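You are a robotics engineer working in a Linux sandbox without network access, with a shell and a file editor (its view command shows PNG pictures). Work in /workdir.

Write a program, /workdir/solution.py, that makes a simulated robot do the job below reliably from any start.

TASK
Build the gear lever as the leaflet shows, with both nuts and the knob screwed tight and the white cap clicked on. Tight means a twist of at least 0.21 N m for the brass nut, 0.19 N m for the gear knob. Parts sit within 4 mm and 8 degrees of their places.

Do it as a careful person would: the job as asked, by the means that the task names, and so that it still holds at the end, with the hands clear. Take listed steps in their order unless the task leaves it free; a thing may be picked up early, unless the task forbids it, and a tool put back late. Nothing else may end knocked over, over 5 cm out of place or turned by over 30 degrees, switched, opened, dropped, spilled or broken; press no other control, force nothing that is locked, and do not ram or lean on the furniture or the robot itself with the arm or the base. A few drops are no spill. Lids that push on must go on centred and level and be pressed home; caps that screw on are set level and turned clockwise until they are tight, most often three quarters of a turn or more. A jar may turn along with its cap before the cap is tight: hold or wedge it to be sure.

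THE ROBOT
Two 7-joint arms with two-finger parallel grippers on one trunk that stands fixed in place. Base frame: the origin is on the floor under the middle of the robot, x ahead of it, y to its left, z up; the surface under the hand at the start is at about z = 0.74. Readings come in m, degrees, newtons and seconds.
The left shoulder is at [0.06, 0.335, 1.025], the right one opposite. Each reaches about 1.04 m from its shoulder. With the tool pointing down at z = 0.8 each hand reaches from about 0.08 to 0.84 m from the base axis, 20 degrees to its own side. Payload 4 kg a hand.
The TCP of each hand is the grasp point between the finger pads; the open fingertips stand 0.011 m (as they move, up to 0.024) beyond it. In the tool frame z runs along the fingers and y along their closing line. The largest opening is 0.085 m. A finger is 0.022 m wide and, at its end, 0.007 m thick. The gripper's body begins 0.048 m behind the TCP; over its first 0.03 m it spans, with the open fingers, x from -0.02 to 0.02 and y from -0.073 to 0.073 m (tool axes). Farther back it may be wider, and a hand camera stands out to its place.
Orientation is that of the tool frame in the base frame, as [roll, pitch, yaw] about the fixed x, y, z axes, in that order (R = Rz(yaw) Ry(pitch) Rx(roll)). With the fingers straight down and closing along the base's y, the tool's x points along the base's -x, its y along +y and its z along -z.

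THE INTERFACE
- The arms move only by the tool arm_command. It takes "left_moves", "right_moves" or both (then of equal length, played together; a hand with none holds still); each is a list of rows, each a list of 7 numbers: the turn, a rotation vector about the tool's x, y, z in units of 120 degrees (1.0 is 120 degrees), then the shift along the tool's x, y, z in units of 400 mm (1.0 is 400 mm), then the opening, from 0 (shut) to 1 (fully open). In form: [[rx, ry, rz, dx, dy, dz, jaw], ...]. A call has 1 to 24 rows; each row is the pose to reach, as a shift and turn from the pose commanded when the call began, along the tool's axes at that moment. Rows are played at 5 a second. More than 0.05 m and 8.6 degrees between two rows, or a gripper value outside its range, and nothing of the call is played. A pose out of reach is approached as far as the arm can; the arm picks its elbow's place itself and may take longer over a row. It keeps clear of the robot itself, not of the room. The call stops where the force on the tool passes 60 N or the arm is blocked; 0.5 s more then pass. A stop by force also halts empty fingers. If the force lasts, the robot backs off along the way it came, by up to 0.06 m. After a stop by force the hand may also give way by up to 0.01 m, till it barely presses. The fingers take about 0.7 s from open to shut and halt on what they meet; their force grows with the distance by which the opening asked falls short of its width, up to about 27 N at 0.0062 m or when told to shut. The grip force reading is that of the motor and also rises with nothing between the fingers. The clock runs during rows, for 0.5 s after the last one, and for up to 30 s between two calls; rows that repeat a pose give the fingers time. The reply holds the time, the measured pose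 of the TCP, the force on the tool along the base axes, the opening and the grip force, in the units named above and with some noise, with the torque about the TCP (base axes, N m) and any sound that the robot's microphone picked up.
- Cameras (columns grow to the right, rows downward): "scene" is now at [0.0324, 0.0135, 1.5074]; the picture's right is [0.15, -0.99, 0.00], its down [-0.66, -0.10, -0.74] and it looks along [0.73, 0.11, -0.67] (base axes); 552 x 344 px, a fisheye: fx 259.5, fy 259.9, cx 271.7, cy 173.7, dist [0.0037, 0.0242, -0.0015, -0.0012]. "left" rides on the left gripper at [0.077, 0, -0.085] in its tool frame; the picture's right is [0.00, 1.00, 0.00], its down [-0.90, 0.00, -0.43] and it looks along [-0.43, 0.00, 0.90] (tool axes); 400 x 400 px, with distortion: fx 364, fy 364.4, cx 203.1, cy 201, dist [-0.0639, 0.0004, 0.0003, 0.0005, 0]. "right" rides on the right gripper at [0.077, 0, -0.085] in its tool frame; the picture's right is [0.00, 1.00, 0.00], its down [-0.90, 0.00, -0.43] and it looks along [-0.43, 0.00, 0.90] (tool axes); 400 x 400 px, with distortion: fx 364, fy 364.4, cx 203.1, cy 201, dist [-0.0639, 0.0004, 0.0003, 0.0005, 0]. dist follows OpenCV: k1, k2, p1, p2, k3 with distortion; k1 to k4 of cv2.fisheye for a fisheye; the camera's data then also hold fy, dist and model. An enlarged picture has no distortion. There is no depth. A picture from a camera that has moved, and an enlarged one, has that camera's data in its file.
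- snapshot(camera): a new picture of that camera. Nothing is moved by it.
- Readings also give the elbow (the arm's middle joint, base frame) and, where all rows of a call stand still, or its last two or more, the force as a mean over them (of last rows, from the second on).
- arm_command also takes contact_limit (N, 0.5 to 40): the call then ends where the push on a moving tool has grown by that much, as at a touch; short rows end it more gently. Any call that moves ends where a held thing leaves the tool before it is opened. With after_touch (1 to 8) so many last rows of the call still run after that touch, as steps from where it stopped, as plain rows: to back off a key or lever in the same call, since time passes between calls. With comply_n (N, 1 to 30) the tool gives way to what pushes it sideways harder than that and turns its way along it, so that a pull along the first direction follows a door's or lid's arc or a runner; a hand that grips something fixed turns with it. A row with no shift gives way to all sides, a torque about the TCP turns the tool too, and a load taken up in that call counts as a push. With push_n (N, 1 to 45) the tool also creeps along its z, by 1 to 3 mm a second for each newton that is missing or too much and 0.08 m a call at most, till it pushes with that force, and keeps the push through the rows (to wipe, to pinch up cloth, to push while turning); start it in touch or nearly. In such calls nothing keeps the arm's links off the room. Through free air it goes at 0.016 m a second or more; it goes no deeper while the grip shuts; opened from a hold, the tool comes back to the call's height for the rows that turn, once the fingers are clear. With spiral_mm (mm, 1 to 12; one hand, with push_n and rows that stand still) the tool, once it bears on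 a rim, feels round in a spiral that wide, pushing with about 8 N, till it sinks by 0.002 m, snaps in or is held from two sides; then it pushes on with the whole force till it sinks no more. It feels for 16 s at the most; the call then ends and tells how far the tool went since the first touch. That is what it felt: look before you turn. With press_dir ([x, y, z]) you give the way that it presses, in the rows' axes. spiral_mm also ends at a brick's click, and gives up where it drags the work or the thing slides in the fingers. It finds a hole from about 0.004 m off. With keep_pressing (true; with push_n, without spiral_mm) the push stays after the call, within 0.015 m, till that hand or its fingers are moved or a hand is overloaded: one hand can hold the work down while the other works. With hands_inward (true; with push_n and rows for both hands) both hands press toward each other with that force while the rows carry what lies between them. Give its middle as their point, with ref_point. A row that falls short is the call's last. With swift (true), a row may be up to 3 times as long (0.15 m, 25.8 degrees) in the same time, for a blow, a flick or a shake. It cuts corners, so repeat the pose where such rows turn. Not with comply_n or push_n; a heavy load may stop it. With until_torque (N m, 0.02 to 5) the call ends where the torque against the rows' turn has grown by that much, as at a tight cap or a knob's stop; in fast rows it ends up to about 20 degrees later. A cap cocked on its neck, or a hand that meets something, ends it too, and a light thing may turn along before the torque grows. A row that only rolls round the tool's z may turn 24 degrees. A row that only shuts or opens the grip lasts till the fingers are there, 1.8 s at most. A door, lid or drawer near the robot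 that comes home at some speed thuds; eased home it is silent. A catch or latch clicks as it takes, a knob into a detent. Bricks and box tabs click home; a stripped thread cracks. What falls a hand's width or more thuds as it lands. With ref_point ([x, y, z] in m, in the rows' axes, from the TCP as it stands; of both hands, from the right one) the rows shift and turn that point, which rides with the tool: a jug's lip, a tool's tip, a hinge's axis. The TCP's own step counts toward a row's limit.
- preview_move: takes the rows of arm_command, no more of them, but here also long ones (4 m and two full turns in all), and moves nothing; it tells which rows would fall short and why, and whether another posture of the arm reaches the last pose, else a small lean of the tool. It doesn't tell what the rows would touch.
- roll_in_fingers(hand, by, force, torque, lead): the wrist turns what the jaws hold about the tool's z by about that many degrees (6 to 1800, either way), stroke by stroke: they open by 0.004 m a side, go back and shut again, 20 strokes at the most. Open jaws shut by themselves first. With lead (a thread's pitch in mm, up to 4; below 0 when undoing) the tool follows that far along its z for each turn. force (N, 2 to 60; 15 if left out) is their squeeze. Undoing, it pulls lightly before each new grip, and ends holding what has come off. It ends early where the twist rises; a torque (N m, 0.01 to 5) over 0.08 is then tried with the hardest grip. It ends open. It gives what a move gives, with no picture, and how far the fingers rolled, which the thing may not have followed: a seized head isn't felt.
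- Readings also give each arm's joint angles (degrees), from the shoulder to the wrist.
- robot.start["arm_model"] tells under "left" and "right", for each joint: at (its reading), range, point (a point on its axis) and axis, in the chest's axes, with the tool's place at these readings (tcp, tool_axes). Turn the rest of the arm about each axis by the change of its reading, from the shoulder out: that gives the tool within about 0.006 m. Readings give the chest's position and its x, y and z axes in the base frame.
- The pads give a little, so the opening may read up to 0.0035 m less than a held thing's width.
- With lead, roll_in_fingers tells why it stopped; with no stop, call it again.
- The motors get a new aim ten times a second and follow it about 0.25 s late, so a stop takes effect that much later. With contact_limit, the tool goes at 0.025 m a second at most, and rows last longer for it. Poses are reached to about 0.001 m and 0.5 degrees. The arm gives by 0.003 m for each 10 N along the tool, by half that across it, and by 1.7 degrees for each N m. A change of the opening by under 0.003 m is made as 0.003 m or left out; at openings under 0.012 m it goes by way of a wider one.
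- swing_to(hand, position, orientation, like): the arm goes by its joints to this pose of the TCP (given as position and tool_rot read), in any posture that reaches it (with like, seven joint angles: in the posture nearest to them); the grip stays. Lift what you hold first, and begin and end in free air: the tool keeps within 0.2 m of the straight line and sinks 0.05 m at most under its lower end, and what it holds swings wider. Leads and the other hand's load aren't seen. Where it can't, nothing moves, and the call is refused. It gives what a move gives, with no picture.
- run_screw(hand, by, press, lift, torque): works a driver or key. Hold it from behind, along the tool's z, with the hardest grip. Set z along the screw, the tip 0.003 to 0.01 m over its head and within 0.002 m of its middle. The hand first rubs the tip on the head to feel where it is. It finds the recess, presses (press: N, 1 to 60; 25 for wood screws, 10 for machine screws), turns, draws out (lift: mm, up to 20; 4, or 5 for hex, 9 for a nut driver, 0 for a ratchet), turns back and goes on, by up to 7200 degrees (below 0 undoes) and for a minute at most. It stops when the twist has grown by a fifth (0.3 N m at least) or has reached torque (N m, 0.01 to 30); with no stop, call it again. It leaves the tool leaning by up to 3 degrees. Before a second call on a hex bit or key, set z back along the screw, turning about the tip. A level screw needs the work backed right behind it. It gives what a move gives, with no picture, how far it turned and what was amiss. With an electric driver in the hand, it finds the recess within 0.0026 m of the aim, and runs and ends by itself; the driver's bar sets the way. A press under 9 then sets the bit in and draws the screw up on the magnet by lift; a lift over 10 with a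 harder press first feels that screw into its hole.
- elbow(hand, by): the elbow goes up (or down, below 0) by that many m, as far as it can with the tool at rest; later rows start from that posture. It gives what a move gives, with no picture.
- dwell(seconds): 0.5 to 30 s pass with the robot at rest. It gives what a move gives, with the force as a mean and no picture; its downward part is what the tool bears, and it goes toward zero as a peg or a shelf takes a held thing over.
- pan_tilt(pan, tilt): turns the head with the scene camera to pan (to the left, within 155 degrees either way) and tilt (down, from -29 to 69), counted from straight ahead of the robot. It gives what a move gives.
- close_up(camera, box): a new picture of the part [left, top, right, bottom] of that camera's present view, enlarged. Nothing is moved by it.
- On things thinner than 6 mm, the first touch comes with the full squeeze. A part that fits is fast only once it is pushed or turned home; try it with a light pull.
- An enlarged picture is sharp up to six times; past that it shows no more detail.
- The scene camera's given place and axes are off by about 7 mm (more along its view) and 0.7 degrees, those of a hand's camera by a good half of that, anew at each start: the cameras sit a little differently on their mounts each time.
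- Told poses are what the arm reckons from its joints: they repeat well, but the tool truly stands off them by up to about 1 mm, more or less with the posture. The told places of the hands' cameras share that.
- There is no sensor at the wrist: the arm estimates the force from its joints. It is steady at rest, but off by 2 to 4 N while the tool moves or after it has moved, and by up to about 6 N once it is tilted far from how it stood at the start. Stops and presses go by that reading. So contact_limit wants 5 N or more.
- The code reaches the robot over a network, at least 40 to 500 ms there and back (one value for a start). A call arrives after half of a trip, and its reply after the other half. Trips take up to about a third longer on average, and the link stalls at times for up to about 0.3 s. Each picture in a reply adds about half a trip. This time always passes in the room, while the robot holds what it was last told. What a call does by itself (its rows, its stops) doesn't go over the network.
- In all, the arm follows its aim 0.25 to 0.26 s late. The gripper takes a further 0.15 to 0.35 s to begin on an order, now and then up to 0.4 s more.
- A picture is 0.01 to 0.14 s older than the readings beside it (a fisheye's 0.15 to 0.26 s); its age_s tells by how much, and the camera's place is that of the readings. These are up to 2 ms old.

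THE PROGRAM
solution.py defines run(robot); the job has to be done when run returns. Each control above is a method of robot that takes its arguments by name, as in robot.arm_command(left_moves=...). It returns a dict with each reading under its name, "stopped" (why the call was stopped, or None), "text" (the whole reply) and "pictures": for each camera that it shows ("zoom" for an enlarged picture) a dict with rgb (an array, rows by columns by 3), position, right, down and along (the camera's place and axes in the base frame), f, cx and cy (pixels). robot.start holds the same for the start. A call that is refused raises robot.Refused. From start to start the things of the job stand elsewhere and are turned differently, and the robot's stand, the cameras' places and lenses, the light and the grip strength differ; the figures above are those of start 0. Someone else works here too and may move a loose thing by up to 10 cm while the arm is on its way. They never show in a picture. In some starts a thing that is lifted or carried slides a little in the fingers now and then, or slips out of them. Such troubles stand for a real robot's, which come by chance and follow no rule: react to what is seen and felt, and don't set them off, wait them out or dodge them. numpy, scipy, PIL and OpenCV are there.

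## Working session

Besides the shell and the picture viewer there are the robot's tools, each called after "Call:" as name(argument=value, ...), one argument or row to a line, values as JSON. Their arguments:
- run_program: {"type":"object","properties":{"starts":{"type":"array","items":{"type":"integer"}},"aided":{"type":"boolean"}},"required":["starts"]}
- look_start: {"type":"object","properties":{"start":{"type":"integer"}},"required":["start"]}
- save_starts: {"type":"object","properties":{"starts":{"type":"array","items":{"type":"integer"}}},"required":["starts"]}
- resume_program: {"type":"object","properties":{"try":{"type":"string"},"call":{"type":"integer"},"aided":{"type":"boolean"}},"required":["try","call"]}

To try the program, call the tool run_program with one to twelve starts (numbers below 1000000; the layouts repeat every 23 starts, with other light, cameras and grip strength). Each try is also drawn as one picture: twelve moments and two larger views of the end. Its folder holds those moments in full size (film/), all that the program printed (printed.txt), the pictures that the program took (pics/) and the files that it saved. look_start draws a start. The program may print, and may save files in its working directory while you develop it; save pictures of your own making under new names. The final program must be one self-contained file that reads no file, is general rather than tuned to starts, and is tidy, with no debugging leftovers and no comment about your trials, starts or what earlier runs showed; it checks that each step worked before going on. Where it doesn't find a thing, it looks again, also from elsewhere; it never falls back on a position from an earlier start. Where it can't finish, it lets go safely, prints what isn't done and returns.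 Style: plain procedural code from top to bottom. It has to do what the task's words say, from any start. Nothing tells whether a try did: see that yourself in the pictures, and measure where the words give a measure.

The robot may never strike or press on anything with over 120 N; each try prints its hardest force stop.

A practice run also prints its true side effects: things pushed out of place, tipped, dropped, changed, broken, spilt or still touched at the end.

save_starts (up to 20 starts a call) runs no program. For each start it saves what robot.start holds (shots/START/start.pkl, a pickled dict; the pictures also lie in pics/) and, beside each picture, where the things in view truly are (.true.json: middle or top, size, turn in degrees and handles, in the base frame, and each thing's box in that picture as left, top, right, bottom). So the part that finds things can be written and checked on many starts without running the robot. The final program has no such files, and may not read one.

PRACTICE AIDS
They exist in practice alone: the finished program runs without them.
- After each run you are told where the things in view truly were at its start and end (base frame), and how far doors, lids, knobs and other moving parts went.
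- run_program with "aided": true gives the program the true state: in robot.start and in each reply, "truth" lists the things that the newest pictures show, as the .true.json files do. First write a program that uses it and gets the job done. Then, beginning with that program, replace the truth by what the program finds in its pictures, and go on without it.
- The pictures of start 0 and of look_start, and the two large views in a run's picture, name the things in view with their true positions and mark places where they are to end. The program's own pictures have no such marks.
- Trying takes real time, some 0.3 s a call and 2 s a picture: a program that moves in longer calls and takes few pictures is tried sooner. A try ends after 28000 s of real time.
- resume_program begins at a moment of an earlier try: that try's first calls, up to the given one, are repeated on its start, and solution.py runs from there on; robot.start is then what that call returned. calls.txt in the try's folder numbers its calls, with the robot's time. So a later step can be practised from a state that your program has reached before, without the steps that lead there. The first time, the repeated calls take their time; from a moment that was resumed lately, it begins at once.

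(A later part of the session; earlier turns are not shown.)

View /workdir/runs/028_start22/film.png

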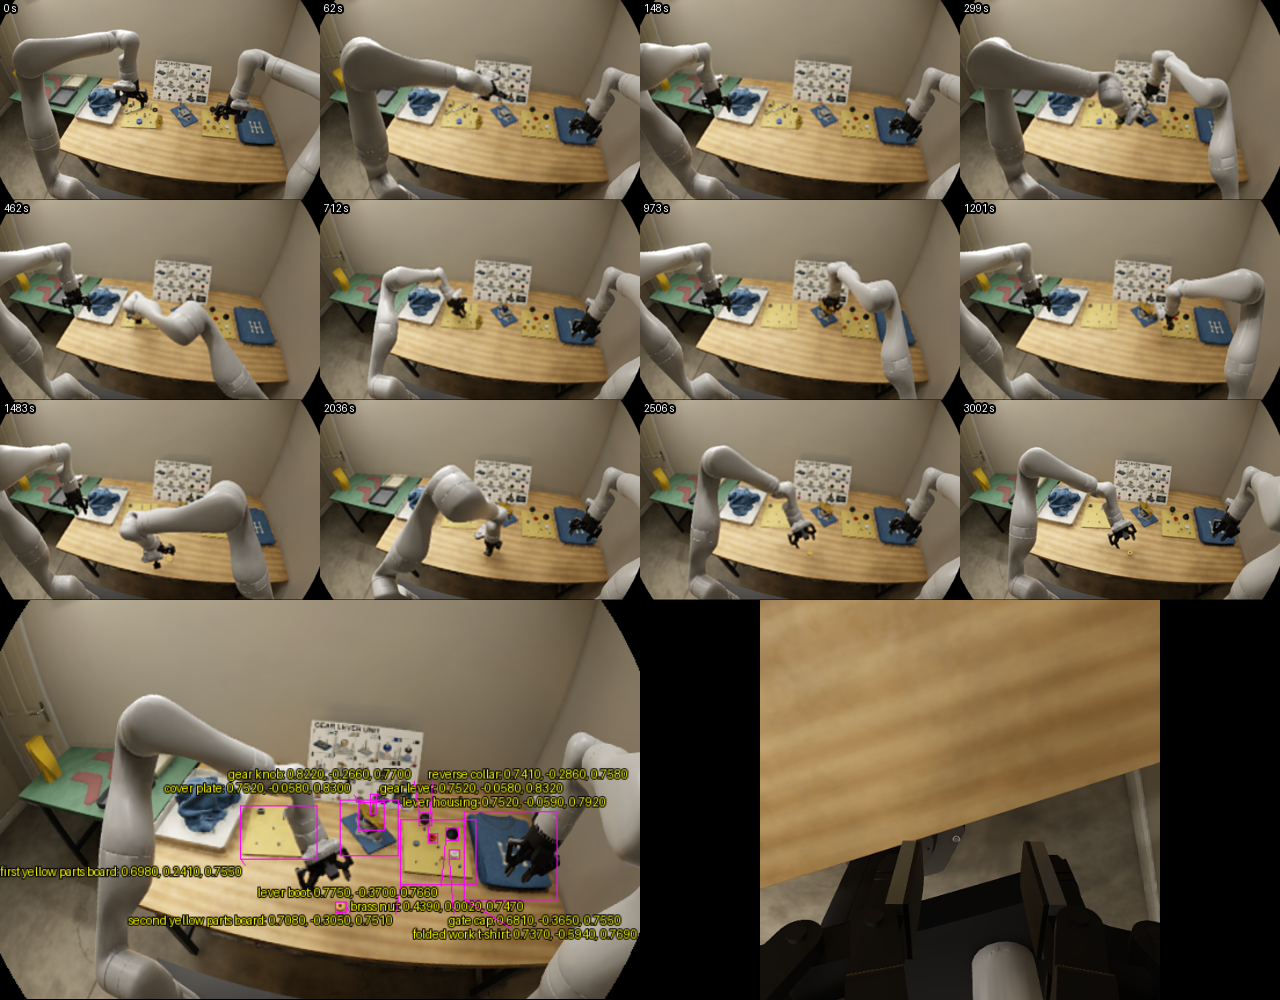

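```bash
cd /workdir; wc -l src/*.py; cat dev.cfg; grep -c snap runs/028*/log.txt; grep snap runs/028*/log.txt | cut -c1-260
```

```text
    85 src/a_base.py
   202 src/b_shapes.py
   126 src/c_vision.py
   309 src/d_search.py
   172 src/e_room.py
   207 src/f_arm.py
   145 src/g_look.py
   306 src/h_grip.py
   466 src/i_job.py
    31 src/z_collect.py
   133 src/z_dev.py
    33 src/z_exp.py
   173 src/z_nut.py
  2388 total
{'cap':3000}
runs/028_start20/log.txt:1
runs/028_start21/log.txt:1
runs/028_start22/log.txt:0
runs/028_start36/log.txt:1
runs/028_start38/log.txt:1
runs/028_start39/log.txt:1
runs/028_start41/log.txt:1
runs/028_start42/log.txt:1
runs/028_start20/log.txt:1639 2918     arm_command right {'push_n': 32}  ['heard: snap'] [700.6 -54.3 964.6] [-4.8, -0.4, 31.6]
runs/028_start21/log.txt:1131 1852     arm_command right {}  ['heard: snap'] [564.0 30.7 953.4] [-1.9, 1.6, 2.7]
runs/028_start36/log.txt:1127 1974     arm_command right {}  ['heard: snap'] [690.3 -56.9 954.9] [-1.4, -0.3, 2.1]
runs/028_start38/log.txt: 935 1571     arm_command right {}  ['heard: snap'] [652.5 -38.2 954.5] [1.8, 0.8, 3.1]
runs/028_start39/log.txt: 909 1580     arm_command right {}  ['heard: snap'] [647.1 -10.6 954.8] [0.1, -1.5, -0.6]
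runs/028_start41/log.txt:1058 2086     arm_command right {'push_n': 32}  ['heard: snap'] [607.3 -115.9 963.2] [-2.0, -1.1, 31.6]
runs/028_start42/log.txt:1136 1962     arm_command right {}  ['heard: snap'] [689.6 19.5 955.7] [-0.1, -0.7, 1.3]
```

```bash
cd /workdir; cat src/a_base.py src/f_arm.py
```

```text
"""Builds the gear lever of the leaflet with two arms and their hand cameras.

Every thing has a shape model. It is found by matching that shape's contours with picture edges,
gripped where a box model of the gripper has room, measured again in the hand, set in its place by
touch, and then checked by sight. Poses are 4 x 4 matrices in m; shapes are written in mm.
A step that goes wrong raises RuntimeError and is begun anew from a fresh look.
"""
from collections import namedtuple
from contextlib import suppress

import cv2
import numpy as np
from scipy.spatial.transform import Rotation

UP = np.array([0.0, 0.0, 1.0])
TABLE = 0.74
SIDE = {'left': 1.0, 'right': -1.0}
OTHER = {'left': 'right', 'right': 'left'}
FULL_OPENING = 0.085
# A hand's camera in its tool frame.
LENS = np.array([[0, -0.9026, -0.4305, 0.077], [1, 0, 0, 0], [0, -0.4305, 0.9026, -0.085], [0, 0, 0, 1]])

# What is known so far: the last readings, the cameras' calibration, where things are, what is held.
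S = {}
# The solids of every thing. Those of the housing grow by each part that is built in.
SHAPES = {}


# ---------------------------------------------------------------- poses

def unit(v):
    return v / np.maximum(np.linalg.norm(v, axis=-1, keepdims=True), 1e-12)


def shift(x, y=None, z=None):
    T = np.eye(4)
    T[:3, 3] = x if y is None else (x, y, z)
    return T


def turn(axis, degrees=1.0):
    """A turn about 'x', 'y', 'z' or a vector, whose length multiplies the angle."""
    vector = np.eye(3)['xyz'.index(axis)] if isinstance(axis, str) else np.asarray(axis, float)
    T = np.eye(4)
    T[:3, :3] = Rotation.from_rotvec(vector * degrees, degrees=True).as_matrix()
    return T


def turn_vector(T):
    return Rotation.from_matrix(T[:3, :3]).as_rotvec(degrees=True)


def placed(T, position):
    """The same attitude at another position."""
    return shift(position - T[:3, 3]) @ T


def inverse(T):
    return np.linalg.inv(T)


def carried(T, points):
    return points @ T[:3, :3].T + T[:3, 3]


def swing(a, b):
    """The shortest turn from one unit vector to another, as a vector in degrees."""
    axis = np.cross(a, b)
    if np.linalg.norm(axis) < 1e-9:
        axis = 1e-9 * np.cross(a, [0.6, 0.48, 0.64])
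    return unit(axis) * np.degrees(np.arctan2(np.linalg.norm(axis), a @ b))


def lean(axis):
    """Degrees between unit vectors and the vertical."""
    return np.degrees(np.arccos(np.clip(axis[..., 2], -1, 1)))


def heading(T):
    return np.degrees(np.arctan2(T[1, 0], T[0, 0]))


def tool_down(yaw, tilt=0.0):
    """Fingers down with the camera toward the azimuth yaw; a positive tilt lifts the camera."""
    return turn('z', yaw) @ turn('y', -tilt) @ turn('x', 180)


# ---------------------------------------------------------------- moving the arms

def call(control, **arguments):
    """Uses a control of the robot and keeps its readings."""
    try:
        reply = getattr(S['robot'], control)(**arguments)
    except S['robot'].Refused as refusal:
        raise RuntimeError(f'{control} was refused: {refusal}') from None
    if 'left_position' in reply:
        S['now'] = reply
    return reply


def tool(hand):
    T = shift(np.array(S['now'][hand + '_position']))
    T[:3, :3] = Rotation.from_euler('xyz', S['now'][hand + '_tool_rot'], degrees=True).as_matrix()
    return T


def width(hand):
    return S['now'][hand + '_width']


def joints(hand):
    return np.array(S['now'][hand + '_joint angles'])


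def row(hand, step=np.eye(4), opening=None):
    """One row of arm_command; the jaws keep their last order unless a new opening is given."""
    if opening is not None:
        S['opening'][hand] = float(np.clip(opening, 0, FULL_OPENING))
    return [*(turn_vector(step) / 120).tolist(), *(step[:3, 3] / 0.4).tolist(), S['opening'][hand] / FULL_OPENING]


def command(hand, rows, **options):
    """Plays rows for one hand; gives why they were stopped, if they were."""
    return call('arm_command', **{hand + '_moves': rows}, **options)['stopped']


def jaws(hand, opening):
    command(hand, [row(hand, opening=opening)])


def play(hand, poses, **options):
    """Leads the TCP through poses in as many calls as it takes; gives why it was stopped, if it was."""
    start = tool(hand)
    while poses:
        steps = [inverse(start) @ pose for pose in poses[:24]]
        count = next((i for i, step in enumerate(steps) if np.linalg.norm(turn_vector(step)) > 150), len(steps))
        stopped = command(hand, [row(hand, step) for step in steps[:count]], **options)
        if stopped:
            return stopped
        start, poses = poses[count - 1], poses[count:]
    return None


def roll_between(start, end):
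    return heading(inverse(turn(swing(start[:3, 2], end[:3, 2])) @ start) @ end)


def between(start, end, roll, share):
    """A pose part of the way along a straight line; the tool's z swings the short way while the tool rolls about it."""
    attitude = turn(swing(start[:3, 2], end[:3, 2]), share) @ start @ turn('z', roll * share)
    return placed(attitude, (start + share * (end - start))[:3, 3])


def line(start, end, step=0.04, roll=None):
    roll = roll_between(start, end) if roll is None else roll
    bend = np.linalg.norm(swing(start[:3, 2], end[:3, 2]))
    count = int(np.ceil(max(np.linalg.norm((end - start)[:3, 3]) / step, np.hypot(bend, roll) / 7.8, 1)))
    return [between(start, end, roll, (i + 1) / count) for i in range(count)]


def arrive(hand, poses):
    """Plays poses through free air and makes sure that the hand got to the last."""
    for _ in range(2):
        stopped = play(hand, poses + poses[-1:])
        if stopped:
            raise RuntimeError(f'the {hand} hand was stopped: {stopped}')
        miss = inverse(poses[-1]) @ tool(hand)
        off = max(np.linalg.norm(miss[:3, 3]) / 0.008, np.linalg.norm(turn_vector(miss)) / 4)
        if off < 1:
            return
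        if off > 5:
            break
        poses = line(tool(hand), poses[-1], 0.02)
    raise RuntimeError(f'the {hand} hand fell short of its aim')


def glide(hand, goal, step=0.03):
    arrive(hand, line(tool(hand), goal, step))


def settle(hand, goal):
    """Glides to a pose and takes out what the arm lags behind it."""
    glide(hand, goal, 0.02)
    for _ in range(3):
        if np.linalg.norm((tool(hand) - goal)[:3, 3]) < 0.0003:
            break
        play(hand, [goal] * 2)


def feel(hand, goal, force=10):
    """Goes slowly toward a pose till the push has grown by force; gives how far it stayed short."""
    stopped = play(hand, line(tool(hand), goal, 0.005), contact_limit=force)
    return np.linalg.norm((tool(hand) - goal)[:3, 3]) if stopped else 0.0


def within_reach(hand, pose):
    """The pose, drawn in level toward the shoulder if the arm is too short for it."""
    reach = pose[:3, 3] - LINKS[2] * pose[:3, 2] - SHOULDER * [1, SIDE[hand], 1]
    excess = np.hypot(*reach[:2]) - np.sqrt(max(0.715 ** 2 - reach[2] ** 2, 0.1))
    return shift(-max(excess, 0) * unit(reach * [1, 1, 0])) @ pose


def by_joints(hand, stations):
    """Tool poses from one station to the next, along which the arm's joints go evenly from posture to posture."""
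    here, *angles = postures(hand, [tool(hand)] + stations)[1]
    angles[0] = joints(hand) + (angles[0] - here + 180) % 360 - 180
    poses = stations[:1]
    for first, last, station in zip(angles, angles[1:], stations[1:]):
        poses += [*tool_poses(hand, np.linspace(first, last, 2 + int(np.abs(last - first).max() / 25)))[1:-1], station]
    return [pose for a, b in zip(poses, poses[1:]) for pose in line(a, b)]


def home(hand):
    return shift(0.5, 0.25 * SIDE[hand], 1.04) @ tool_down(0)


def ways_to(hand, goal):
    """Some ways to a goal, as lists of poses: up, then straight or by the joints or by way of home, and down."""
    start, ways = tool(hand), []
    for least in (0.0, *(max(start[2, 3], goal[2, 3]) + np.array([0, 0.04, 0.08, 0.13, 0.2]))):
        first, last = (within_reach(hand, shift(0, 0, least - pose[2, 3]) @ pose) if least > pose[2, 3] else pose for pose in (start, goal))
        across = line(first, last), by_joints(hand, [first, last]), by_joints(hand, [first, home(hand), last])
        ways += [line(start, first)[first is start:] + middle + line(last, goal)[last is goal:] for middle in across]
    return ways


def route(hand, goal):
    """The way to a goal that is shortest and easiest for the arm while it keeps clear of everything known, after its trouble."""
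    ways, points, heights = ways_to(hand, goal), hand_points(hand), relief(hand=OTHER[hand])
    near, far = padded(heights, 4), padded(heights, 18)
    best = np.inf, 0.0, None
    for trouble, poses in sorted(zip(joint_strain(hand, ways), ways), key=lambda way: way[0] + len(way[1])):
        if trouble + len(poses) < best[0]:
            dense = np.r_[poses, (np.array([tool(hand)] + poses[:-1]) + poses) / 2]
            dense = dense[np.abs(dense - tool(hand))[:, :2].max((1, 2)) > 0.002]
            trouble += 200 * (intrusion(near, dense, points) > 0).sum()
            best = min(best, (trouble + len(poses) + 6 * (intrusion(far, dense, points) > 0).sum(), trouble, poses), key=lambda way: way[0])
    return best[1:]


def raise_elbow(hand):
    """Brings the elbow back up where it has rolled aside."""
    for _ in range(2):
        (degrees,), (below,) = elbow_sag(chain(joints(hand)[None])[1])
        if degrees > 22:
            call('elbow', hand=hand, by=min(0.35, float(below * (1 - (9 / degrees) ** 2))))


def untangle(hand):
    """If the arm has come into an odd posture, takes it home; where it is still odd there, it swings to a plain one."""
    for swinging in (False, True):
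        plain = postures(hand, [tool(hand), home(hand)])[1]
        if np.abs((joints(hand) - plain[0] + 180) % 360 - 180).max() < 70:
            return
        if not swinging:
            play(hand, route(hand, home(hand))[1])
        elif tool(hand)[2, 3] > 0.95:
            with suppress(RuntimeError):
                call('swing_to', hand=hand, position=home(hand)[:3, 3].tolist(), orientation=[180.0, 0.0, 0.0], like=plain[1].tolist())


def reach_for(hand, goal, tolerated=np.inf):
    raise_elbow(hand)
    untangle(hand)
    trouble, poses = route(hand, goal)
    if trouble > tolerated:
        raise RuntimeError(f'the {hand} hand has no good way')
    arrive(hand, poses)
    raise_elbow(hand)


def park(hand, tolerated=np.inf):
    """Takes a hand out to its own side, where the other one cannot meet it."""
    goal = shift(0.42, 0.03 + 0.43 * SIDE[hand], 1.02) @ tool_down(20 * SIDE[hand])
    if np.linalg.norm((tool(hand) - goal)[:3, 3]) > 0.02:
        reach_for(hand, goal, tolerated)


def make_way(hand):
    """Parks the other hand unless that holds something. If it cannot get out past this one, this one goes first."""
    if OTHER[hand] not in S['held']:
        try:
            park(OTHER[hand], 40)
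        except RuntimeError:
            with suppress(RuntimeError):
                park(hand, 40)
            park(OTHER[hand])


def travel(hand, goal):
    make_way(hand)
    reach_for(hand, goal)
```

```bash
cd /workdir; cat src/e_room.py src/h_grip.py
```

```text
# ---------------------------------------------------------------- room for the gripper

MAP_CORNER = np.array([0.1, -1.0])
MAP_CELLS = (1050, 2000)
# The left arm: its shoulder, the lengths of upper arm, forearm and hand, and the joints' ranges. The right one mirrors it.
SHOULDER = np.array([0.06, 0.335, 1.025])
LINKS = (0.4207, 0.3143, 0.3095)
RANGES = np.array([175, 126, 175, 145, 175, 117, 175])


def gripper_points(opening):
    """Points on the gripper's skin in the tool frame, closest together on the fingers."""
    key = 'gripper', round(opening * 2000)
    if key not in S:
        points = []
        for i, (middle, half, spacing) in enumerate(zip(*gripper_boxes(opening), (4, 5, 7, 9, 10, 15, 12, 20, 30))):
            cube = np.stack(np.meshgrid(*[np.linspace(-1, 1, int(2000 * h / spacing) + 2) for h in half]), -1).reshape(-1, 3)
            skin = middle + half * cube[np.abs(cube).max(1) == 1]
            points += [skin, skin * [1, -1, 1]] if i < 4 else [skin]
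        S[key] = np.concatenate(points).astype(np.float32)
    return S[key]


def hand_points(hand):
    """Points on a gripper as it stands and on what it holds, in its tool frame."""
    points = gripper_points(max(S['opening'][hand], width(hand)))[::3]
    if hand in S['held']:
        name, grip = S['held'][hand]
        points = np.r_[points, carried(grip, skin_of(SHAPES[name])[::5])]
    return points


def map_cells(points):
    return tuple(np.clip((points[..., k] - MAP_CORNER[k]) * 1000, 0, MAP_CELLS[k] - 1).astype(np.int32) for k in (0, 1))


def right_wall():
    """The y of the wall beyond the shirts, which lie next to the right board; till that is found, it is taken to be near."""
    return min([pose[1, 3] for name, pose in S['fixtures'].items() if 'board' in name] + [-0.2]) - 0.46


def relief(without=None, hand=None):
    """A map, in cells of 1 mm, of how high the known things stand: all but one part, and with one hand."""
    things = [*S['fixtures'].items(), *(part for part in S['parts'] if part is not without)]
    points = [carried(pose, np.r_[solid['skin'], solid['edges'][:, 0]] + solid['at']) for name, pose in things for solid in SHAPES[name]]
    points = np.concatenate(points + [carried(tool(hand), hand_points(hand)) if hand else np.zeros((0, 3))])
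    heights = np.full(MAP_CELLS, TABLE, np.float32)
    np.maximum.at(heights, map_cells(points), points[:, 2].astype(np.float32))
    behind = S['fixtures']['leaflet'][0, 3] + 0.16 if 'leaflet' in S['fixtures'] else 0.95
    row, column = map_cells(np.array([behind, right_wall()]))
    heights[row:], heights[:, :column] = 2.0, 2.0
    return cv2.morphologyEx(heights, cv2.MORPH_CLOSE, np.ones((5, 5)))


def padded(heights, margin):
    """The map with everything wider by margin (mm) and a little higher; narrower if it is below zero."""
    brush = cv2.getStructuringElement(cv2.MORPH_ELLIPSE if margin < 6 else cv2.MORPH_RECT, (2 * abs(margin) + 1,) * 2)
    return (cv2.dilate if margin > 0 else cv2.erode)(heights, brush) + np.float32(margin / 1000 if margin > 6 else min(margin, 3) / 2000)


def intrusion(heights, poses, points):
    """For each tool pose: how far it would have to rise for these points to clear the map."""
    poses = np.asarray(poses, np.float32)
    world = points.astype(np.float32) @ poses[:, :3, :3].transpose(0, 2, 1) + poses[:, None, :3, 3]
    return (heights[map_cells(world)] - world[..., 2]).max(1)


def gap_to_gripper(opening, poses, points):
    """For each tool pose, given in another gripper's frame: how far these points stay from that gripper."""
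    poses = np.asarray(poses, np.float32)
    x, y, z = np.moveaxis(points @ poses[:, :3, :3].transpose(0, 2, 1) + poses[:, None, :3, 3], 2, 0)
    gap = np.full(len(poses), np.inf)
    for m, h in zip(*np.float32(gripper_boxes(opening))):
        outside = np.maximum(np.maximum(abs(x - m[0]) - h[0], abs(abs(y) - m[1]) - h[1]), abs(z - m[2]) - h[2])
        gap = np.minimum(gap, outside.min(1))
    return gap


def postures(hand, poses):
    """For each tool pose: how awkward it is for the arm (over 100: out of reach), and the arm's joint angles.

    The arm picks its elbow's place itself, so a pose has to suit it with the elbow in, up and out."""
    upper, fore, _ = LINKS
    mirror = np.array([1.0, SIDE[hand], 1.0])
    x, z, position = (np.asarray(poses)[:, None, :3, k] * mirror for k in (0, 2, 3))
    reach = position - LINKS[2] * z - SHOULDER
    span = np.linalg.norm(reach, axis=-1, keepdims=True)
    along = reach / span
    above = unit(UP - along * along[..., 2:])
    swivel = np.radians([[-10.0], [8.0], [30.0]])
    foot = np.clip((upper ** 2 - fore ** 2 + span ** 2) / (2 * span), -upper, upper)
    elbow = foot * along + np.sqrt(upper ** 2 - foot ** 2) * (np.cos(swivel) * above + np.sin(swivel) * np.cross(above, along))
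    ex, ey, ez = np.eye(3)
    angles = []
    for link in (unit(elbow), unit(reach - elbow), z + 0 * elbow):
        a = np.arctan2((link * ey).sum(-1), (link * ex).sum(-1))[..., None]
        b = np.arccos(np.clip((link * ez).sum(-1), -1, 1))[..., None]
        ex, ey = np.cos(a) * ex + np.sin(a) * ey, np.cos(a) * ey - np.sin(a) * ex
        ex, ez = np.cos(b) * ex - np.sin(b) * ez, link
        angles += [a, b]
    angles = np.degrees(np.concatenate(angles + [np.arctan2(-(x * ey).sum(-1), -(x * ex).sum(-1))[..., None]], -1))
    slack = ([150, 120, 150, 140, 140, 114, 162] - np.abs(angles[:, 1])).min(1)
    bend, span = angles[..., 5].min(1), span[:, 0, 0]
    to_wall = SIDE[hand] * (SHOULDER[1] + elbow[:, 2, 1]) - right_wall()
    to_trunk = np.linalg.norm((SHOULDER + reach)[:, 0, :2], axis=1)
    strain = np.array([1 - slack / 25, (35 - bend) / 12, (span - 0.68) / 0.023, (0.15 - to_wall) / 0.04, (0.4 - to_trunk) / 0.05])
    beyond = (slack < 0) | (bend < 16) | (span > 0.726) | (span < 0.3) | (to_wall < 0.08) | (to_trunk < 0.31)
    return (np.clip(strain, 0, 2) ** 2).sum(0) + 100 * beyond, angles[:, 1] * [-1, 1, 1, 1, 1, 1, 1]


def chain(angles):
    """For rows of joint angles of a left arm: the joints' axes, and a point on each of them, the TCP last."""
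    ex, ey, ez = np.eye(3)[:, None] + np.zeros((len(angles), 3))
    angles = np.radians(angles * [-1, 1, 1, 1, 1, 1, 1]).T[..., None]
    axes, points = [-ez], [SHOULDER + 0 * ez]
    for length, a, b in zip(LINKS, angles[0::2], angles[1::2]):
        ex, ey = np.cos(a) * ex + np.sin(a) * ey, np.cos(a) * ey - np.sin(a) * ex
        ex, ez = np.cos(b) * ex - np.sin(b) * ez, np.cos(b) * ez + np.sin(b) * ex
        axes += [ey, ez]
        points += [points[-1], points[-1] + length * ez]
    return np.stack(axes, 1), np.stack(points, 1)


def tool_poses(hand, angles):
    """The tool's pose for rows of joint angles."""
    axes, points = (v * [1, SIDE[hand], 1] for v in chain(angles))
    z, hinge, roll = axes[:, 6], SIDE[hand] * axes[:, 5], SIDE[hand] * np.radians(angles[:, 6:])
    y = np.sin(roll) * np.cross(hinge, z) - np.cos(roll) * hinge
    poses = np.tile(np.eye(4), (len(angles), 1, 1))
    poses[:, :3] = np.stack([np.cross(y, z), y, z, points[:, 6]], 2)
    return poses


def elbow_sag(points):
    """For the joints' points of chain: by how many degrees the elbow has rolled from the top of its circle, and how far (m) it is below that."""
    along = unit(points[:, 4] - SHOULDER)
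    spoke = points[:, 2] - SHOULDER
    spoke = spoke - along * (spoke * along).sum(1, keepdims=True)
    top = unit(UP - along * along[:, 2:]) * np.linalg.norm(spoke, axis=1, keepdims=True)
    return np.degrees(np.arccos(np.clip((unit(spoke) * unit(top)).sum(1), -1, 1))), (top - spoke)[:, 2]


def arm_gap(hand, points):
    """For the joints' points of chain: how far (m) the axes of this arm stay from those of the other, up to the grippers."""
    corners = np.r_[points, chain(joints(OTHER[hand])[None])[1] * [1, -1, 1]][:, ::2]
    runs = np.diff(corners, axis=1) * [[1], [1], [0.6]]
    beads = (corners[:, :3, None] + np.linspace(0, 1, 9)[:, None] * runs[:, :, None]).reshape(len(corners), -1, 3)
    return np.linalg.norm(beads[:-1, :, None] - beads[-1], axis=3).min((1, 2))


def joint_strain(hand, ways):
    """How awkward each list of tool poses is for the arm, which follows it with the least motion of its joints."""
    rows = max(map(len, ways))
    poses = np.array([[tool(hand)] + way + way[-1:] * (rows - len(way)) for way in ways])
    turns = poses[:, 1:, :3, :3] @ poses[:, :-1, :3, :3].transpose(0, 1, 3, 2)
    moves = np.c_[np.diff(poses[..., :3, 3], axis=1), Rotation.from_matrix(turns.reshape(-1, 3, 3)).as_rotvec().reshape(len(ways), rows, 3)]
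    moves *= [1, SIDE[hand], 1, SIDE[hand], 1, SIDE[hand]]
    angles, strain = np.tile(joints(hand), (len(ways), 1)), np.zeros(len(ways))
    for i in range(rows):
        change = 0.0
        for _ in range(2):
            axes, points = chain(angles + change / 2)
            J = np.c_[np.cross(axes, points[:, -1:] - points), axes]
            change = np.degrees(J @ np.linalg.solve(J.transpose(0, 2, 1) @ J + 1e-5 * np.eye(6), moves[:, i, :, None]))[..., 0]
        angles = angles + change
        trouble = [1 - (RANGES - np.abs(angles)).min(1) / 8, (22 - np.abs(angles[:, 5])) / 8, (12 - angles[:, 3]) / 4, (elbow_sag(points)[0] - 35) / 12,
                   (right_wall() + 0.14 - SIDE[hand] * points[:, 2, 1]) / 0.02, (0.33 - np.hypot(*points[:, 4, :2].T)) / 0.03,
                   np.abs(change).max(1) / 12 - 1, (0.16 - arm_gap(hand, points)) / 0.008]
        strain += (np.clip(trouble, 0, 5) ** 2).sum(0) * (i < np.array([len(way) + 3 for way in ways]))
    return strain


# ---------------------------------------------------------------- choosing grips

# A step of the leaflet, in m: the part and its place along the housing; the height of its foot when it is seated, when
# it is just put on and when it is clear of its guide; and how far it may be left to slide down by itself.
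Step = namedtuple('Step', 'name x seated put_on clear slide')
STEPS = [Step(name, *np.array(sizes) / 1000) for name, *sizes in (
    ('cream seat', 0, 38, 38, 46, 0), ('lever', 0, 16, 16, 60, 0), ('blue seat', 0, 55, 55, 173, 55), ('cushion', 0, 72, 72, 173, 55),
    ('spacer', -54, 45, 45, 109, 20), ('spacer', 54, 45, 45, 109, 20), ('plate', 0, 82, 82, 173, 13),
    ('nut', -54, 88, 95.3, 109, 0), ('nut', 54, 88, 95.3, 109, 0), ('boot', 0, 88, 88, 173, 20), ('collar', 0, 120, 120, 173, 20),
    ('spring', 0, 136, 136, 173, 15), ('knob', 0, 155, 164, 173, 0), ('cap', 0, 189, 189, 200, 0))]
# The widest band of each part, where it is gripped: from and to which height it runs, and its width.
BANDS = {name: np.array(sizes) / 1000 for name, *sizes in (
    ('cream seat', 1, 16, 40), ('lever', 58, 138, 11.6), ('blue seat', 1, 16, 40), ('cushion', 1, 8, 38), ('spacer', 1, 36, 16),
    ('plate', 6, 17, 30), ('nut', 4.7, 14.3, 28), ('boot', 1, 9, 48), ('collar', 12.6, 15.4, 34), ('spring', 0, 18, 17),
    ('knob', 20, 26, 43), ('cap', 0, 9.7, 30))}
# Degrees that a part is turned as it is put on, to start its thread.
SWEEPS = {'nut': 30, 'knob': 45}
# For the parts that are screwed on: the opening asked of the fingers, and the twist (N m) that counts as tight.
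SQUEEZE = {'nut': 0.0, 'knob': 0.0385}
TIGHT = {'nut': 0.23, 'knob': 0.28}
# Degrees that both threads run.
THREAD = 6 * 360
TURNS = np.array([turn('z', -15 * i) for i in range(24)])
# What it costs to set a part down and grip it anew, and to pass it to the other hand.
SET_DOWN, HAND_OVER = 13.0, 26.0


def slant_of(grip):
    """Degrees between a part's axis and the gripper's; a grip is the tool's pose in the part's frame."""
    return lean(-grip[:3, 2])


def grips(name, aside=0.0):
    """Grips that pinch a part's band this far off the pads' middle, each after its cost: that of scant contact, or of a long part's pull."""
    if ('grips', name, aside) not in S:
        low, high, across = BANDS[name]
        tip, band, found = fingertip(across), UP * np.linspace(low, high, 60)[:, None], []
        heights, least = (3, 0.008) if name == 'spring' else (max(1, round((high - low) / 0.014)), 0.0015)
        for height in np.linspace(low, high, heights + 2)[1:-1]:
            for slant in (-7.5, 7.5, *range(-165, 181, 15)):
                for bite in (-0.002, 0.0, 0.002, 0.004, 0.006, 0.009):
                    grip = shift(0, 0, height) @ tool_down(0, slant) @ shift(aside, 0, bite - tip)
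                    x, _, z = carried(inverse(grip), band).T
                    contact = [((abs(x) < 0.011 - slip) & (z < tip - slip) & (z > tip - 0.0375)).mean() * (high - low) for slip in (0.001, 0.003)]
                    gap = gap_to_gripper(across + 0.01, [inverse(grip)], skin_of(SHAPES[name][-1 if name == 'plate' else 0:]))[0]
                    if contact[0] > least and gap > 0.003:
                        pull = abs(height - 0.065) / 0.015 * (abs(slant) > 30) + 0.08 / contact[0] if name == 'lever' else 0.0
                        found.append((sum(0.008 / (length + 0.002) for length in contact) + pull, grip))
        S['grips', name, aside] = found
    return S['grips', name, aside]


def open_points(name, clearance):
    """Points on the gripper opened round a part, but as far ahead as its fingers reach when they are shut on it."""
    across = BANDS[name][2]
    return gripper_points(across + 2 * clearance) + UP * (fingertip(across) - fingertip(across + 2 * clearance))


def place_of(step, foot):
    return S['fixtures']['housing'] @ shift(step.x, 0, foot)


def lookout(pose):
    """A pose from which the camera sees past what the hand holds onto the spot under the given pose."""
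    return shift(UP * 0.02 - 0.035 * unit(pose[:3, 0] * [1, 1, 0])) @ pose


def turn_costs(hand, step, foot, grip, sweep, rooms):
    """For each of TURNS of a grip round a part's place: the cost of working there and on clockwise by sweep.

    rooms: a map that the gripper has to clear and a wider one that it had better clear."""
    poses = place_of(step, foot) @ TURNS @ grip
    raised = shift(0, 0, step.clear - foot) @ poses
    near, far = (intrusion(room, poses, open_points(step.name, 0.005)) for room in rooms)
    cost = np.maximum(postures(hand, poses)[0], postures(hand, raised)[0]) + 100 * (near > step.slide) + 30 * np.maximum(near, 0)
    cost += 2 * (far > max(near.min() + 0.012, step.slide)) + slant_of(grip) / (3.0 if sweep else 4.0)
    sight = np.minimum(postures(hand, [lookout(pose) for pose in raised])[0], 4)
    return np.max([np.roll(cost, -i) for i in range(sweep // 15 + 1)], 0) + sight


def detour(name, grip):
    """The cost of getting on with a grip that doesn't serve to put the part in."""
    if name != 'lever' and slant_of(grip) < 53 and carried(grip, open_points(name, 0.005))[:, 2].min() > -0.002:
        return SET_DOWN + slant_of(grip) / 30
    return HAND_OVER + 100 * (slant_of(grip) < 70)


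def over_spins(name, costs):
    """The costs of TURNS at a part's place, for each of TURNS of its grip. A keyed part fits at two spins alone."""
    if name not in KEYED:
        return np.full(len(TURNS), costs.min())
    costs = np.minimum(costs, np.roll(costs, len(TURNS) // 2))
    return costs if S['spin known'] else np.full(len(TURNS), np.minimum(costs, costs.min() + 20).mean())


def onward_costs(hand, step, rooms, aside=0.0):
    """All grips round a part, and for each the cost of getting the part to its place with this hand."""
    costs = []
    for cost, grip in grips(step.name, aside):
        direct = np.full(len(TURNS), np.inf)
        if slant_of(grip) < 35:
            direct = over_spins(step.name, turn_costs(hand, step, step.put_on, grip, SWEEPS.get(step.name, 0), rooms))
        costs.append(cost + np.minimum(direct, detour(step.name, grip)))
    return np.concatenate([TURNS @ grip for _, grip in grips(step.name, aside)]), np.concatenate(costs)


def choose_pick(part, step, aside):
    """The best way to pick up a loose part: its cost, the hand, the part's pose, the grip and the fingers' clearance."""
    name, pose = part
    others, heights = relief(part), relief()
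    rooms = padded(others, 3), padded(others, 8)
    offers = {hand: onward_costs(hand, step, rooms, aside) for hand in SIDE}
    every_grip = offers['left'][0]
    best = 100.0, None, None, None, None
    for pose in (pose, flipped(name, pose))[:1 + (name in TWO_WAY)]:
        poses = pose @ every_grip
        tilt = lean(-poses[:, :3, 2])
        usable = np.flatnonzero((tilt < 80) & (np.abs(poses[:, 2, 1]) < 0.55))
        poses = poses[usable]
        costs = np.array([offers[hand][1][usable] + np.maximum(*(postures(hand, shift(0, 0, z) @ poses)[0] for z in (0, 0.06)))
                          for hand in SIDE]) + (tilt[usable] / 35) ** 2 + 6 * np.abs(poses[:, 2, 1]) + 800 * abs(aside)
        costs += np.array([tried_before(hand, poses) for hand in SIDE]) + 1.5 * np.maximum(tilt[usable] - 50, 0)
        for clearance, margin, penalty in ((0.009, 5, 0), (0.007, 3, 1), (0.005, 2, 3), (0.004, 1, 6), (0.003, 0, 14), (0.003, -2, 30), (0.002, -4, 50)):
            room, order = padded(heights, margin), np.argsort(costs.min(0))
            for batch in np.array_split(order, len(order) // 100 + 1):
                batch = batch[costs[:, batch].min(0) + penalty < best[0]]
                clear = batch[intrusion(room, poses[batch], open_points(name, clearance)) < 0] if len(batch) else batch
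                if len(clear):
                    i = clear[0]
                    best = costs[:, i].min() + penalty, list(SIDE)[costs[:, i].argmin()], pose, every_grip[usable[i]], clearance
    return best


def tried_before(hand, poses):
    """A cost for tool poses that are like those at which this hand failed to grip."""
    cost = np.zeros(len(poses))
    for side, pose in S['failed']:
        alike = (np.abs(poses[:, :3, 1] @ pose[:3, 1]) > 0.9) & (np.linalg.norm(poses[:, :3, 3] - pose[:3, 3], axis=1) < 0.015)
        cost += 6 * alike * (side == hand)
    return cost


# ---------------------------------------------------------------- picking up and passing on

def holds(hand, name):
    """Whether the fingers stand as far apart as this part's band keeps them; the boot gives way."""
    return -0.004 - 0.007 * (name == 'boot') < width(hand) - BANDS[name][2] < 0.003


def rise(hand, by):
    glide(hand, shift(0, 0, by) @ tool(hand), 0.02)


def part_views(hand, name, pose):
    """Sharp views of a part in front of a hand."""
    focus = carried(pose, UP * 0.04) if name == 'lever' else centre(name, pose)
    return [look(hand, focus, 0.075)] + [look(hand, centre(name, pose), 0.19) for _ in range(name in KEYED)]


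def pinched(name, grip):
    """The point of a part's axis that lies between the pads."""
    low, high, across = BANDS[name]
    return UP * np.clip(carried(grip, UP * (fingertip(across) - 0.006))[2], low, high)


def body(name):
    """A part's solids as they are matched with pictures: without the lever's tang, whose spin is not known."""
    return SHAPES[name][:1 if name == 'lever' else None]


def measure_grip(hand):
    """Makes sure that a hand still holds its part, and measures how that sits in the fingers; gives how well it shows.

    The farther it would have slid, the better it has to show there. The boot is too squashed to tell."""
    name, held = S['held'][hand]
    if not holds(hand, name):
        raise RuntimeError(f'the {name} slipped out of the fingers')
    guess, pivot = tool(hand) @ held, pinched(name, inverse(held))
    views = part_views(hand, name, guess)
    pose, score = fit(body(name), guess, views, (2, 1, 0.1, 0.3, 0.3, 2), 1.5, tool(hand), pivot)
    slides = [(0, 0, 0), (0, 0, 0.004)] + [(tilt, x, z) for tilt in (0, -8, 8, -20, 20, -40, 40) for x in (0, -0.005, 0.005) for z in (0, 0.008)]
    best = score + 0.02
    for i, (tilt, x, z) in enumerate(slides * (name != 'boot')):
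        if i < 2 or score < 0.5:
            slid = shift(tool(hand)[:3, :3] @ [x, 0, z]) @ guess @ shift(pivot) @ turn(held[1, :3], tilt) @ shift(-pivot)
            slid, shown = fit(body(name), slid, views, (5, 1, 5, 2, 15, 5), 5.0 if i == 1 else 2.0, tool(hand), pivot)
            doubt = 14 * np.linalg.norm(carried(slid - guess, pivot)) + np.linalg.norm(swing(guess[:3, 2], slid[:3, 2])) / 250
            if shown - doubt > best:
                pose, score, best = slid, shown, shown - doubt
    S['held'][hand] = name, inverse(tool(hand)) @ pose
    return 1.0 if name == 'boot' else score


def take(hand, name, pose, grip, clearance, way):
    """Looks at a part, comes at it along a way and shuts the fingers on it; backs off where that fails."""
    across = BANDS[name][2]
    back = max(0.05, 0.035 + ((carried(pose, skin_of(SHAPES[name])) - carried(pose, pinched(name, grip))) @ -way).max() * (slant_of(grip) < 35))
    S['opening'][hand] = across + 2 * clearance
    travel(hand, within_reach(hand, shift(-back * way) @ pose @ grip))
    pose, score = fit(body(name), pose, part_views(hand, name, pose), (4, 4, 0.1, 1, 1, 2), 3.0, pivot=pinched(name, grip))
    goal = pose @ grip
    if score < 0.32 - 0.05 * S['troubles']:
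        S['failed'].append((hand, goal))
        raise RuntimeError(f'the {name} is no longer where it was')
    settle(hand, shift((0.02 - back) * way) @ goal)
    short = feel(hand, goal)
    if short < 0.004:
        if short:
            glide(hand, shift(-0.001 * way) @ tool(hand))
        jaws(hand, 0.0)
    if short >= 0.004 or not holds(hand, name):
        S['failed'].append((hand, goal))
        jaws(hand, across + 2 * clearance)
        glide(hand, shift(-back * way) @ goal, 0.02)
        raise RuntimeError(f'the fingers missed the {name}')
    S['held'][hand] = name, inverse(tool(hand)) @ pose
    S['strength'] = S['now'][hand + '_gripper_force']


def pick_up(part, step):
    """Picks up a loose part, off the pads' middle if it is hemmed in. If there is no room at all, its neighbours are in doubt."""
    S['spin known'] = part[0] == 'plate'
    offers = [choose_pick(part, step, 0.0)]
    if offers[0][0] > 25 and part[0] != 'lever':
        offers += [choose_pick(part, step, aside) for aside in (-0.006, 0.006)]
    _, hand, pose, grip, clearance = min(offers, key=lambda offer: offer[0])
    if hand is None:
        S['parts'] = [other for other in S['parts'] if other is part or np.linalg.norm(centre(*other) - centre(*part)) > 0.06]
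        raise RuntimeError(f'there is no room to grip the {part[0]}')
    closing = (pose @ grip)[:3, 1]
    take(hand, part[0], pose, grip, clearance, unit(closing * closing[2] - UP))
    S['parts'] = [other for other in S['parts'] if other is not part]
    rise(hand, max(0.045, intrusion(padded(relief(), 7), [pose], skin_of(SHAPES[part[0]]))[0]))


def let_go(hand, clearance=0.005):
    name, held = S['held'].pop(hand)
    jaws(hand, BANDS[name][2] + 2 * clearance)
    return name, tool(hand) @ held


def set_down(hand, attitude=np.eye(4)):
    """Stands a held part on the free table in front of the boards, where either hand can reach it."""
    name, held = S['held'][hand]
    attitude = placed(attitude, np.zeros(3)) @ shift(-middle_of(name))
    skin = carried(attitude, skin_of(SHAPES[name]))
    spots = grid((0.36, -0.12), (0.47, 0.13), 0.04, TABLE - skin[:, 2].min())
    poses = np.concatenate([shift(spot) @ TURNS[::2] @ attitude @ inverse(held) for spot in spots])
    points, heights = hand_points(hand), relief()
    lowest = intrusion(heights, poses, open_points(name, 0.005)) + 0.001
    cost, angles = postures(hand, poses)
    cost += postures(hand, shift(0, 0, 0.07) @ poses)[0] + np.abs(angles - joints(hand)).max(1) / 100 + 300 * np.maximum(lowest, 0)
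    cost += np.repeat(10 * np.linalg.norm(spots[:, :2] - [0.42, 0], axis=1) + 50 * (padded(heights, 60)[map_cells(spots)] > TABLE + 0.061), 12)
    cost += 100 * np.maximum(0, intrusion(padded(heights, 15), poses, points) - 0.02)
    goal = shift(0, 0, max(-0.001, lowest[cost.argmin()])) @ poses[cost.argmin()]
    travel(hand, shift(0, 0, 0.025) @ goal)
    feel(hand, goal, 8)
    S['parts'].insert(0, let_go(hand))
    rise(hand, 0.06)


def choose_meeting(giver, step):
    """How to pass a part on: the giver's tool pose, and the taker's grip."""
    taker, (name, held), heights = OTHER[giver], S['held'][giver], relief()
    offers, costs = onward_costs(taker, step, (padded(heights, 3), padded(heights, 8)))
    costs += HAND_OVER * (lean(-offers[:, :3, 2]) > 53) + 100 * (offers[:, :3, 2] @ held[2, :3] > 0.37)
    order = np.argsort(costs)[:(costs < 100).sum()]
    options = []
    for batch in np.array_split(order, len(order) // 48 + 1):
        gaps = np.minimum(*(gap_to_gripper(BANDS[name][2] + 0.01, held @ offers[batch], open_points(name, c)[::2]) for c in (0, 0.007)))
        gaps = np.maximum(gaps, np.minimum(0.003, gap_to_gripper(BANDS[name][2], held @ offers[batch], open_points(name, 0)[::2])))
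        options += [(costs[i] + 0.02 / gap, offers[i]) for i, gap in zip(batch, gaps) if gap > 0.002]
        if len(options) > 60:
            break
    attitudes = np.concatenate([turn('z', azimuth) @ turn('y', tilt) @ TURNS for tilt in (0, 30, 60, 90) for azimuth in range(0, 360, 45 if tilt else 360)])
    stands = shift(0.44, 0.0, 0.96) @ attitudes @ shift(-pinched(name, inverse(held)))
    room, away = padded(heights, 20), shift(0, 0, -0.12)
    given = stands @ inverse(held)
    strain = postures(giver, given)[0] + postures(giver, given @ away)[0] + lean(stands[:, :3, 2]) / (10 if name == 'lever' else 60)
    strain += 12 * np.maximum(given[:, 2, 2] + 0.2, 0)
    stands, given, strain = (v[np.argsort(strain)[:150]] for v in (stands, given, strain))
    strain += 100 * (intrusion(room, given, hand_points(giver)) > 0)
    best = (100.0,)
    for cost, grip in options:
        taken = stands @ grip
        total = cost + strain + postures(taker, taken)[0] + postures(taker, taken @ away)[0] + 100 * (taken[:, 2, 2] > 0.01)
        total += np.maximum(0, 10 * SIDE[taker] * taken[:, 1, 2]) + np.maximum(0, 10 * SIDE[giver] * given[:, 1, 2])
        if total.min() < best[0]:
            best = total.min(), given[total.argmin()], grip
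    if len(best) == 1:
        raise RuntimeError(f'there is no way to pass the {name} on')
    return best[1:]


def hand_over(giver, step):
    taker = OTHER[giver]
    given, grip = choose_meeting(giver, step)
    travel(giver, given)
    measure_grip(giver)
    name, held = S['held'][giver]
    pose = tool(giver) @ held
    take(taker, name, pose, grip, 0.007, (pose @ grip)[:3, 2])
    let_go(giver)
    glide(giver, tool(giver) @ shift(0, 0, -0.12), 0.02)
```

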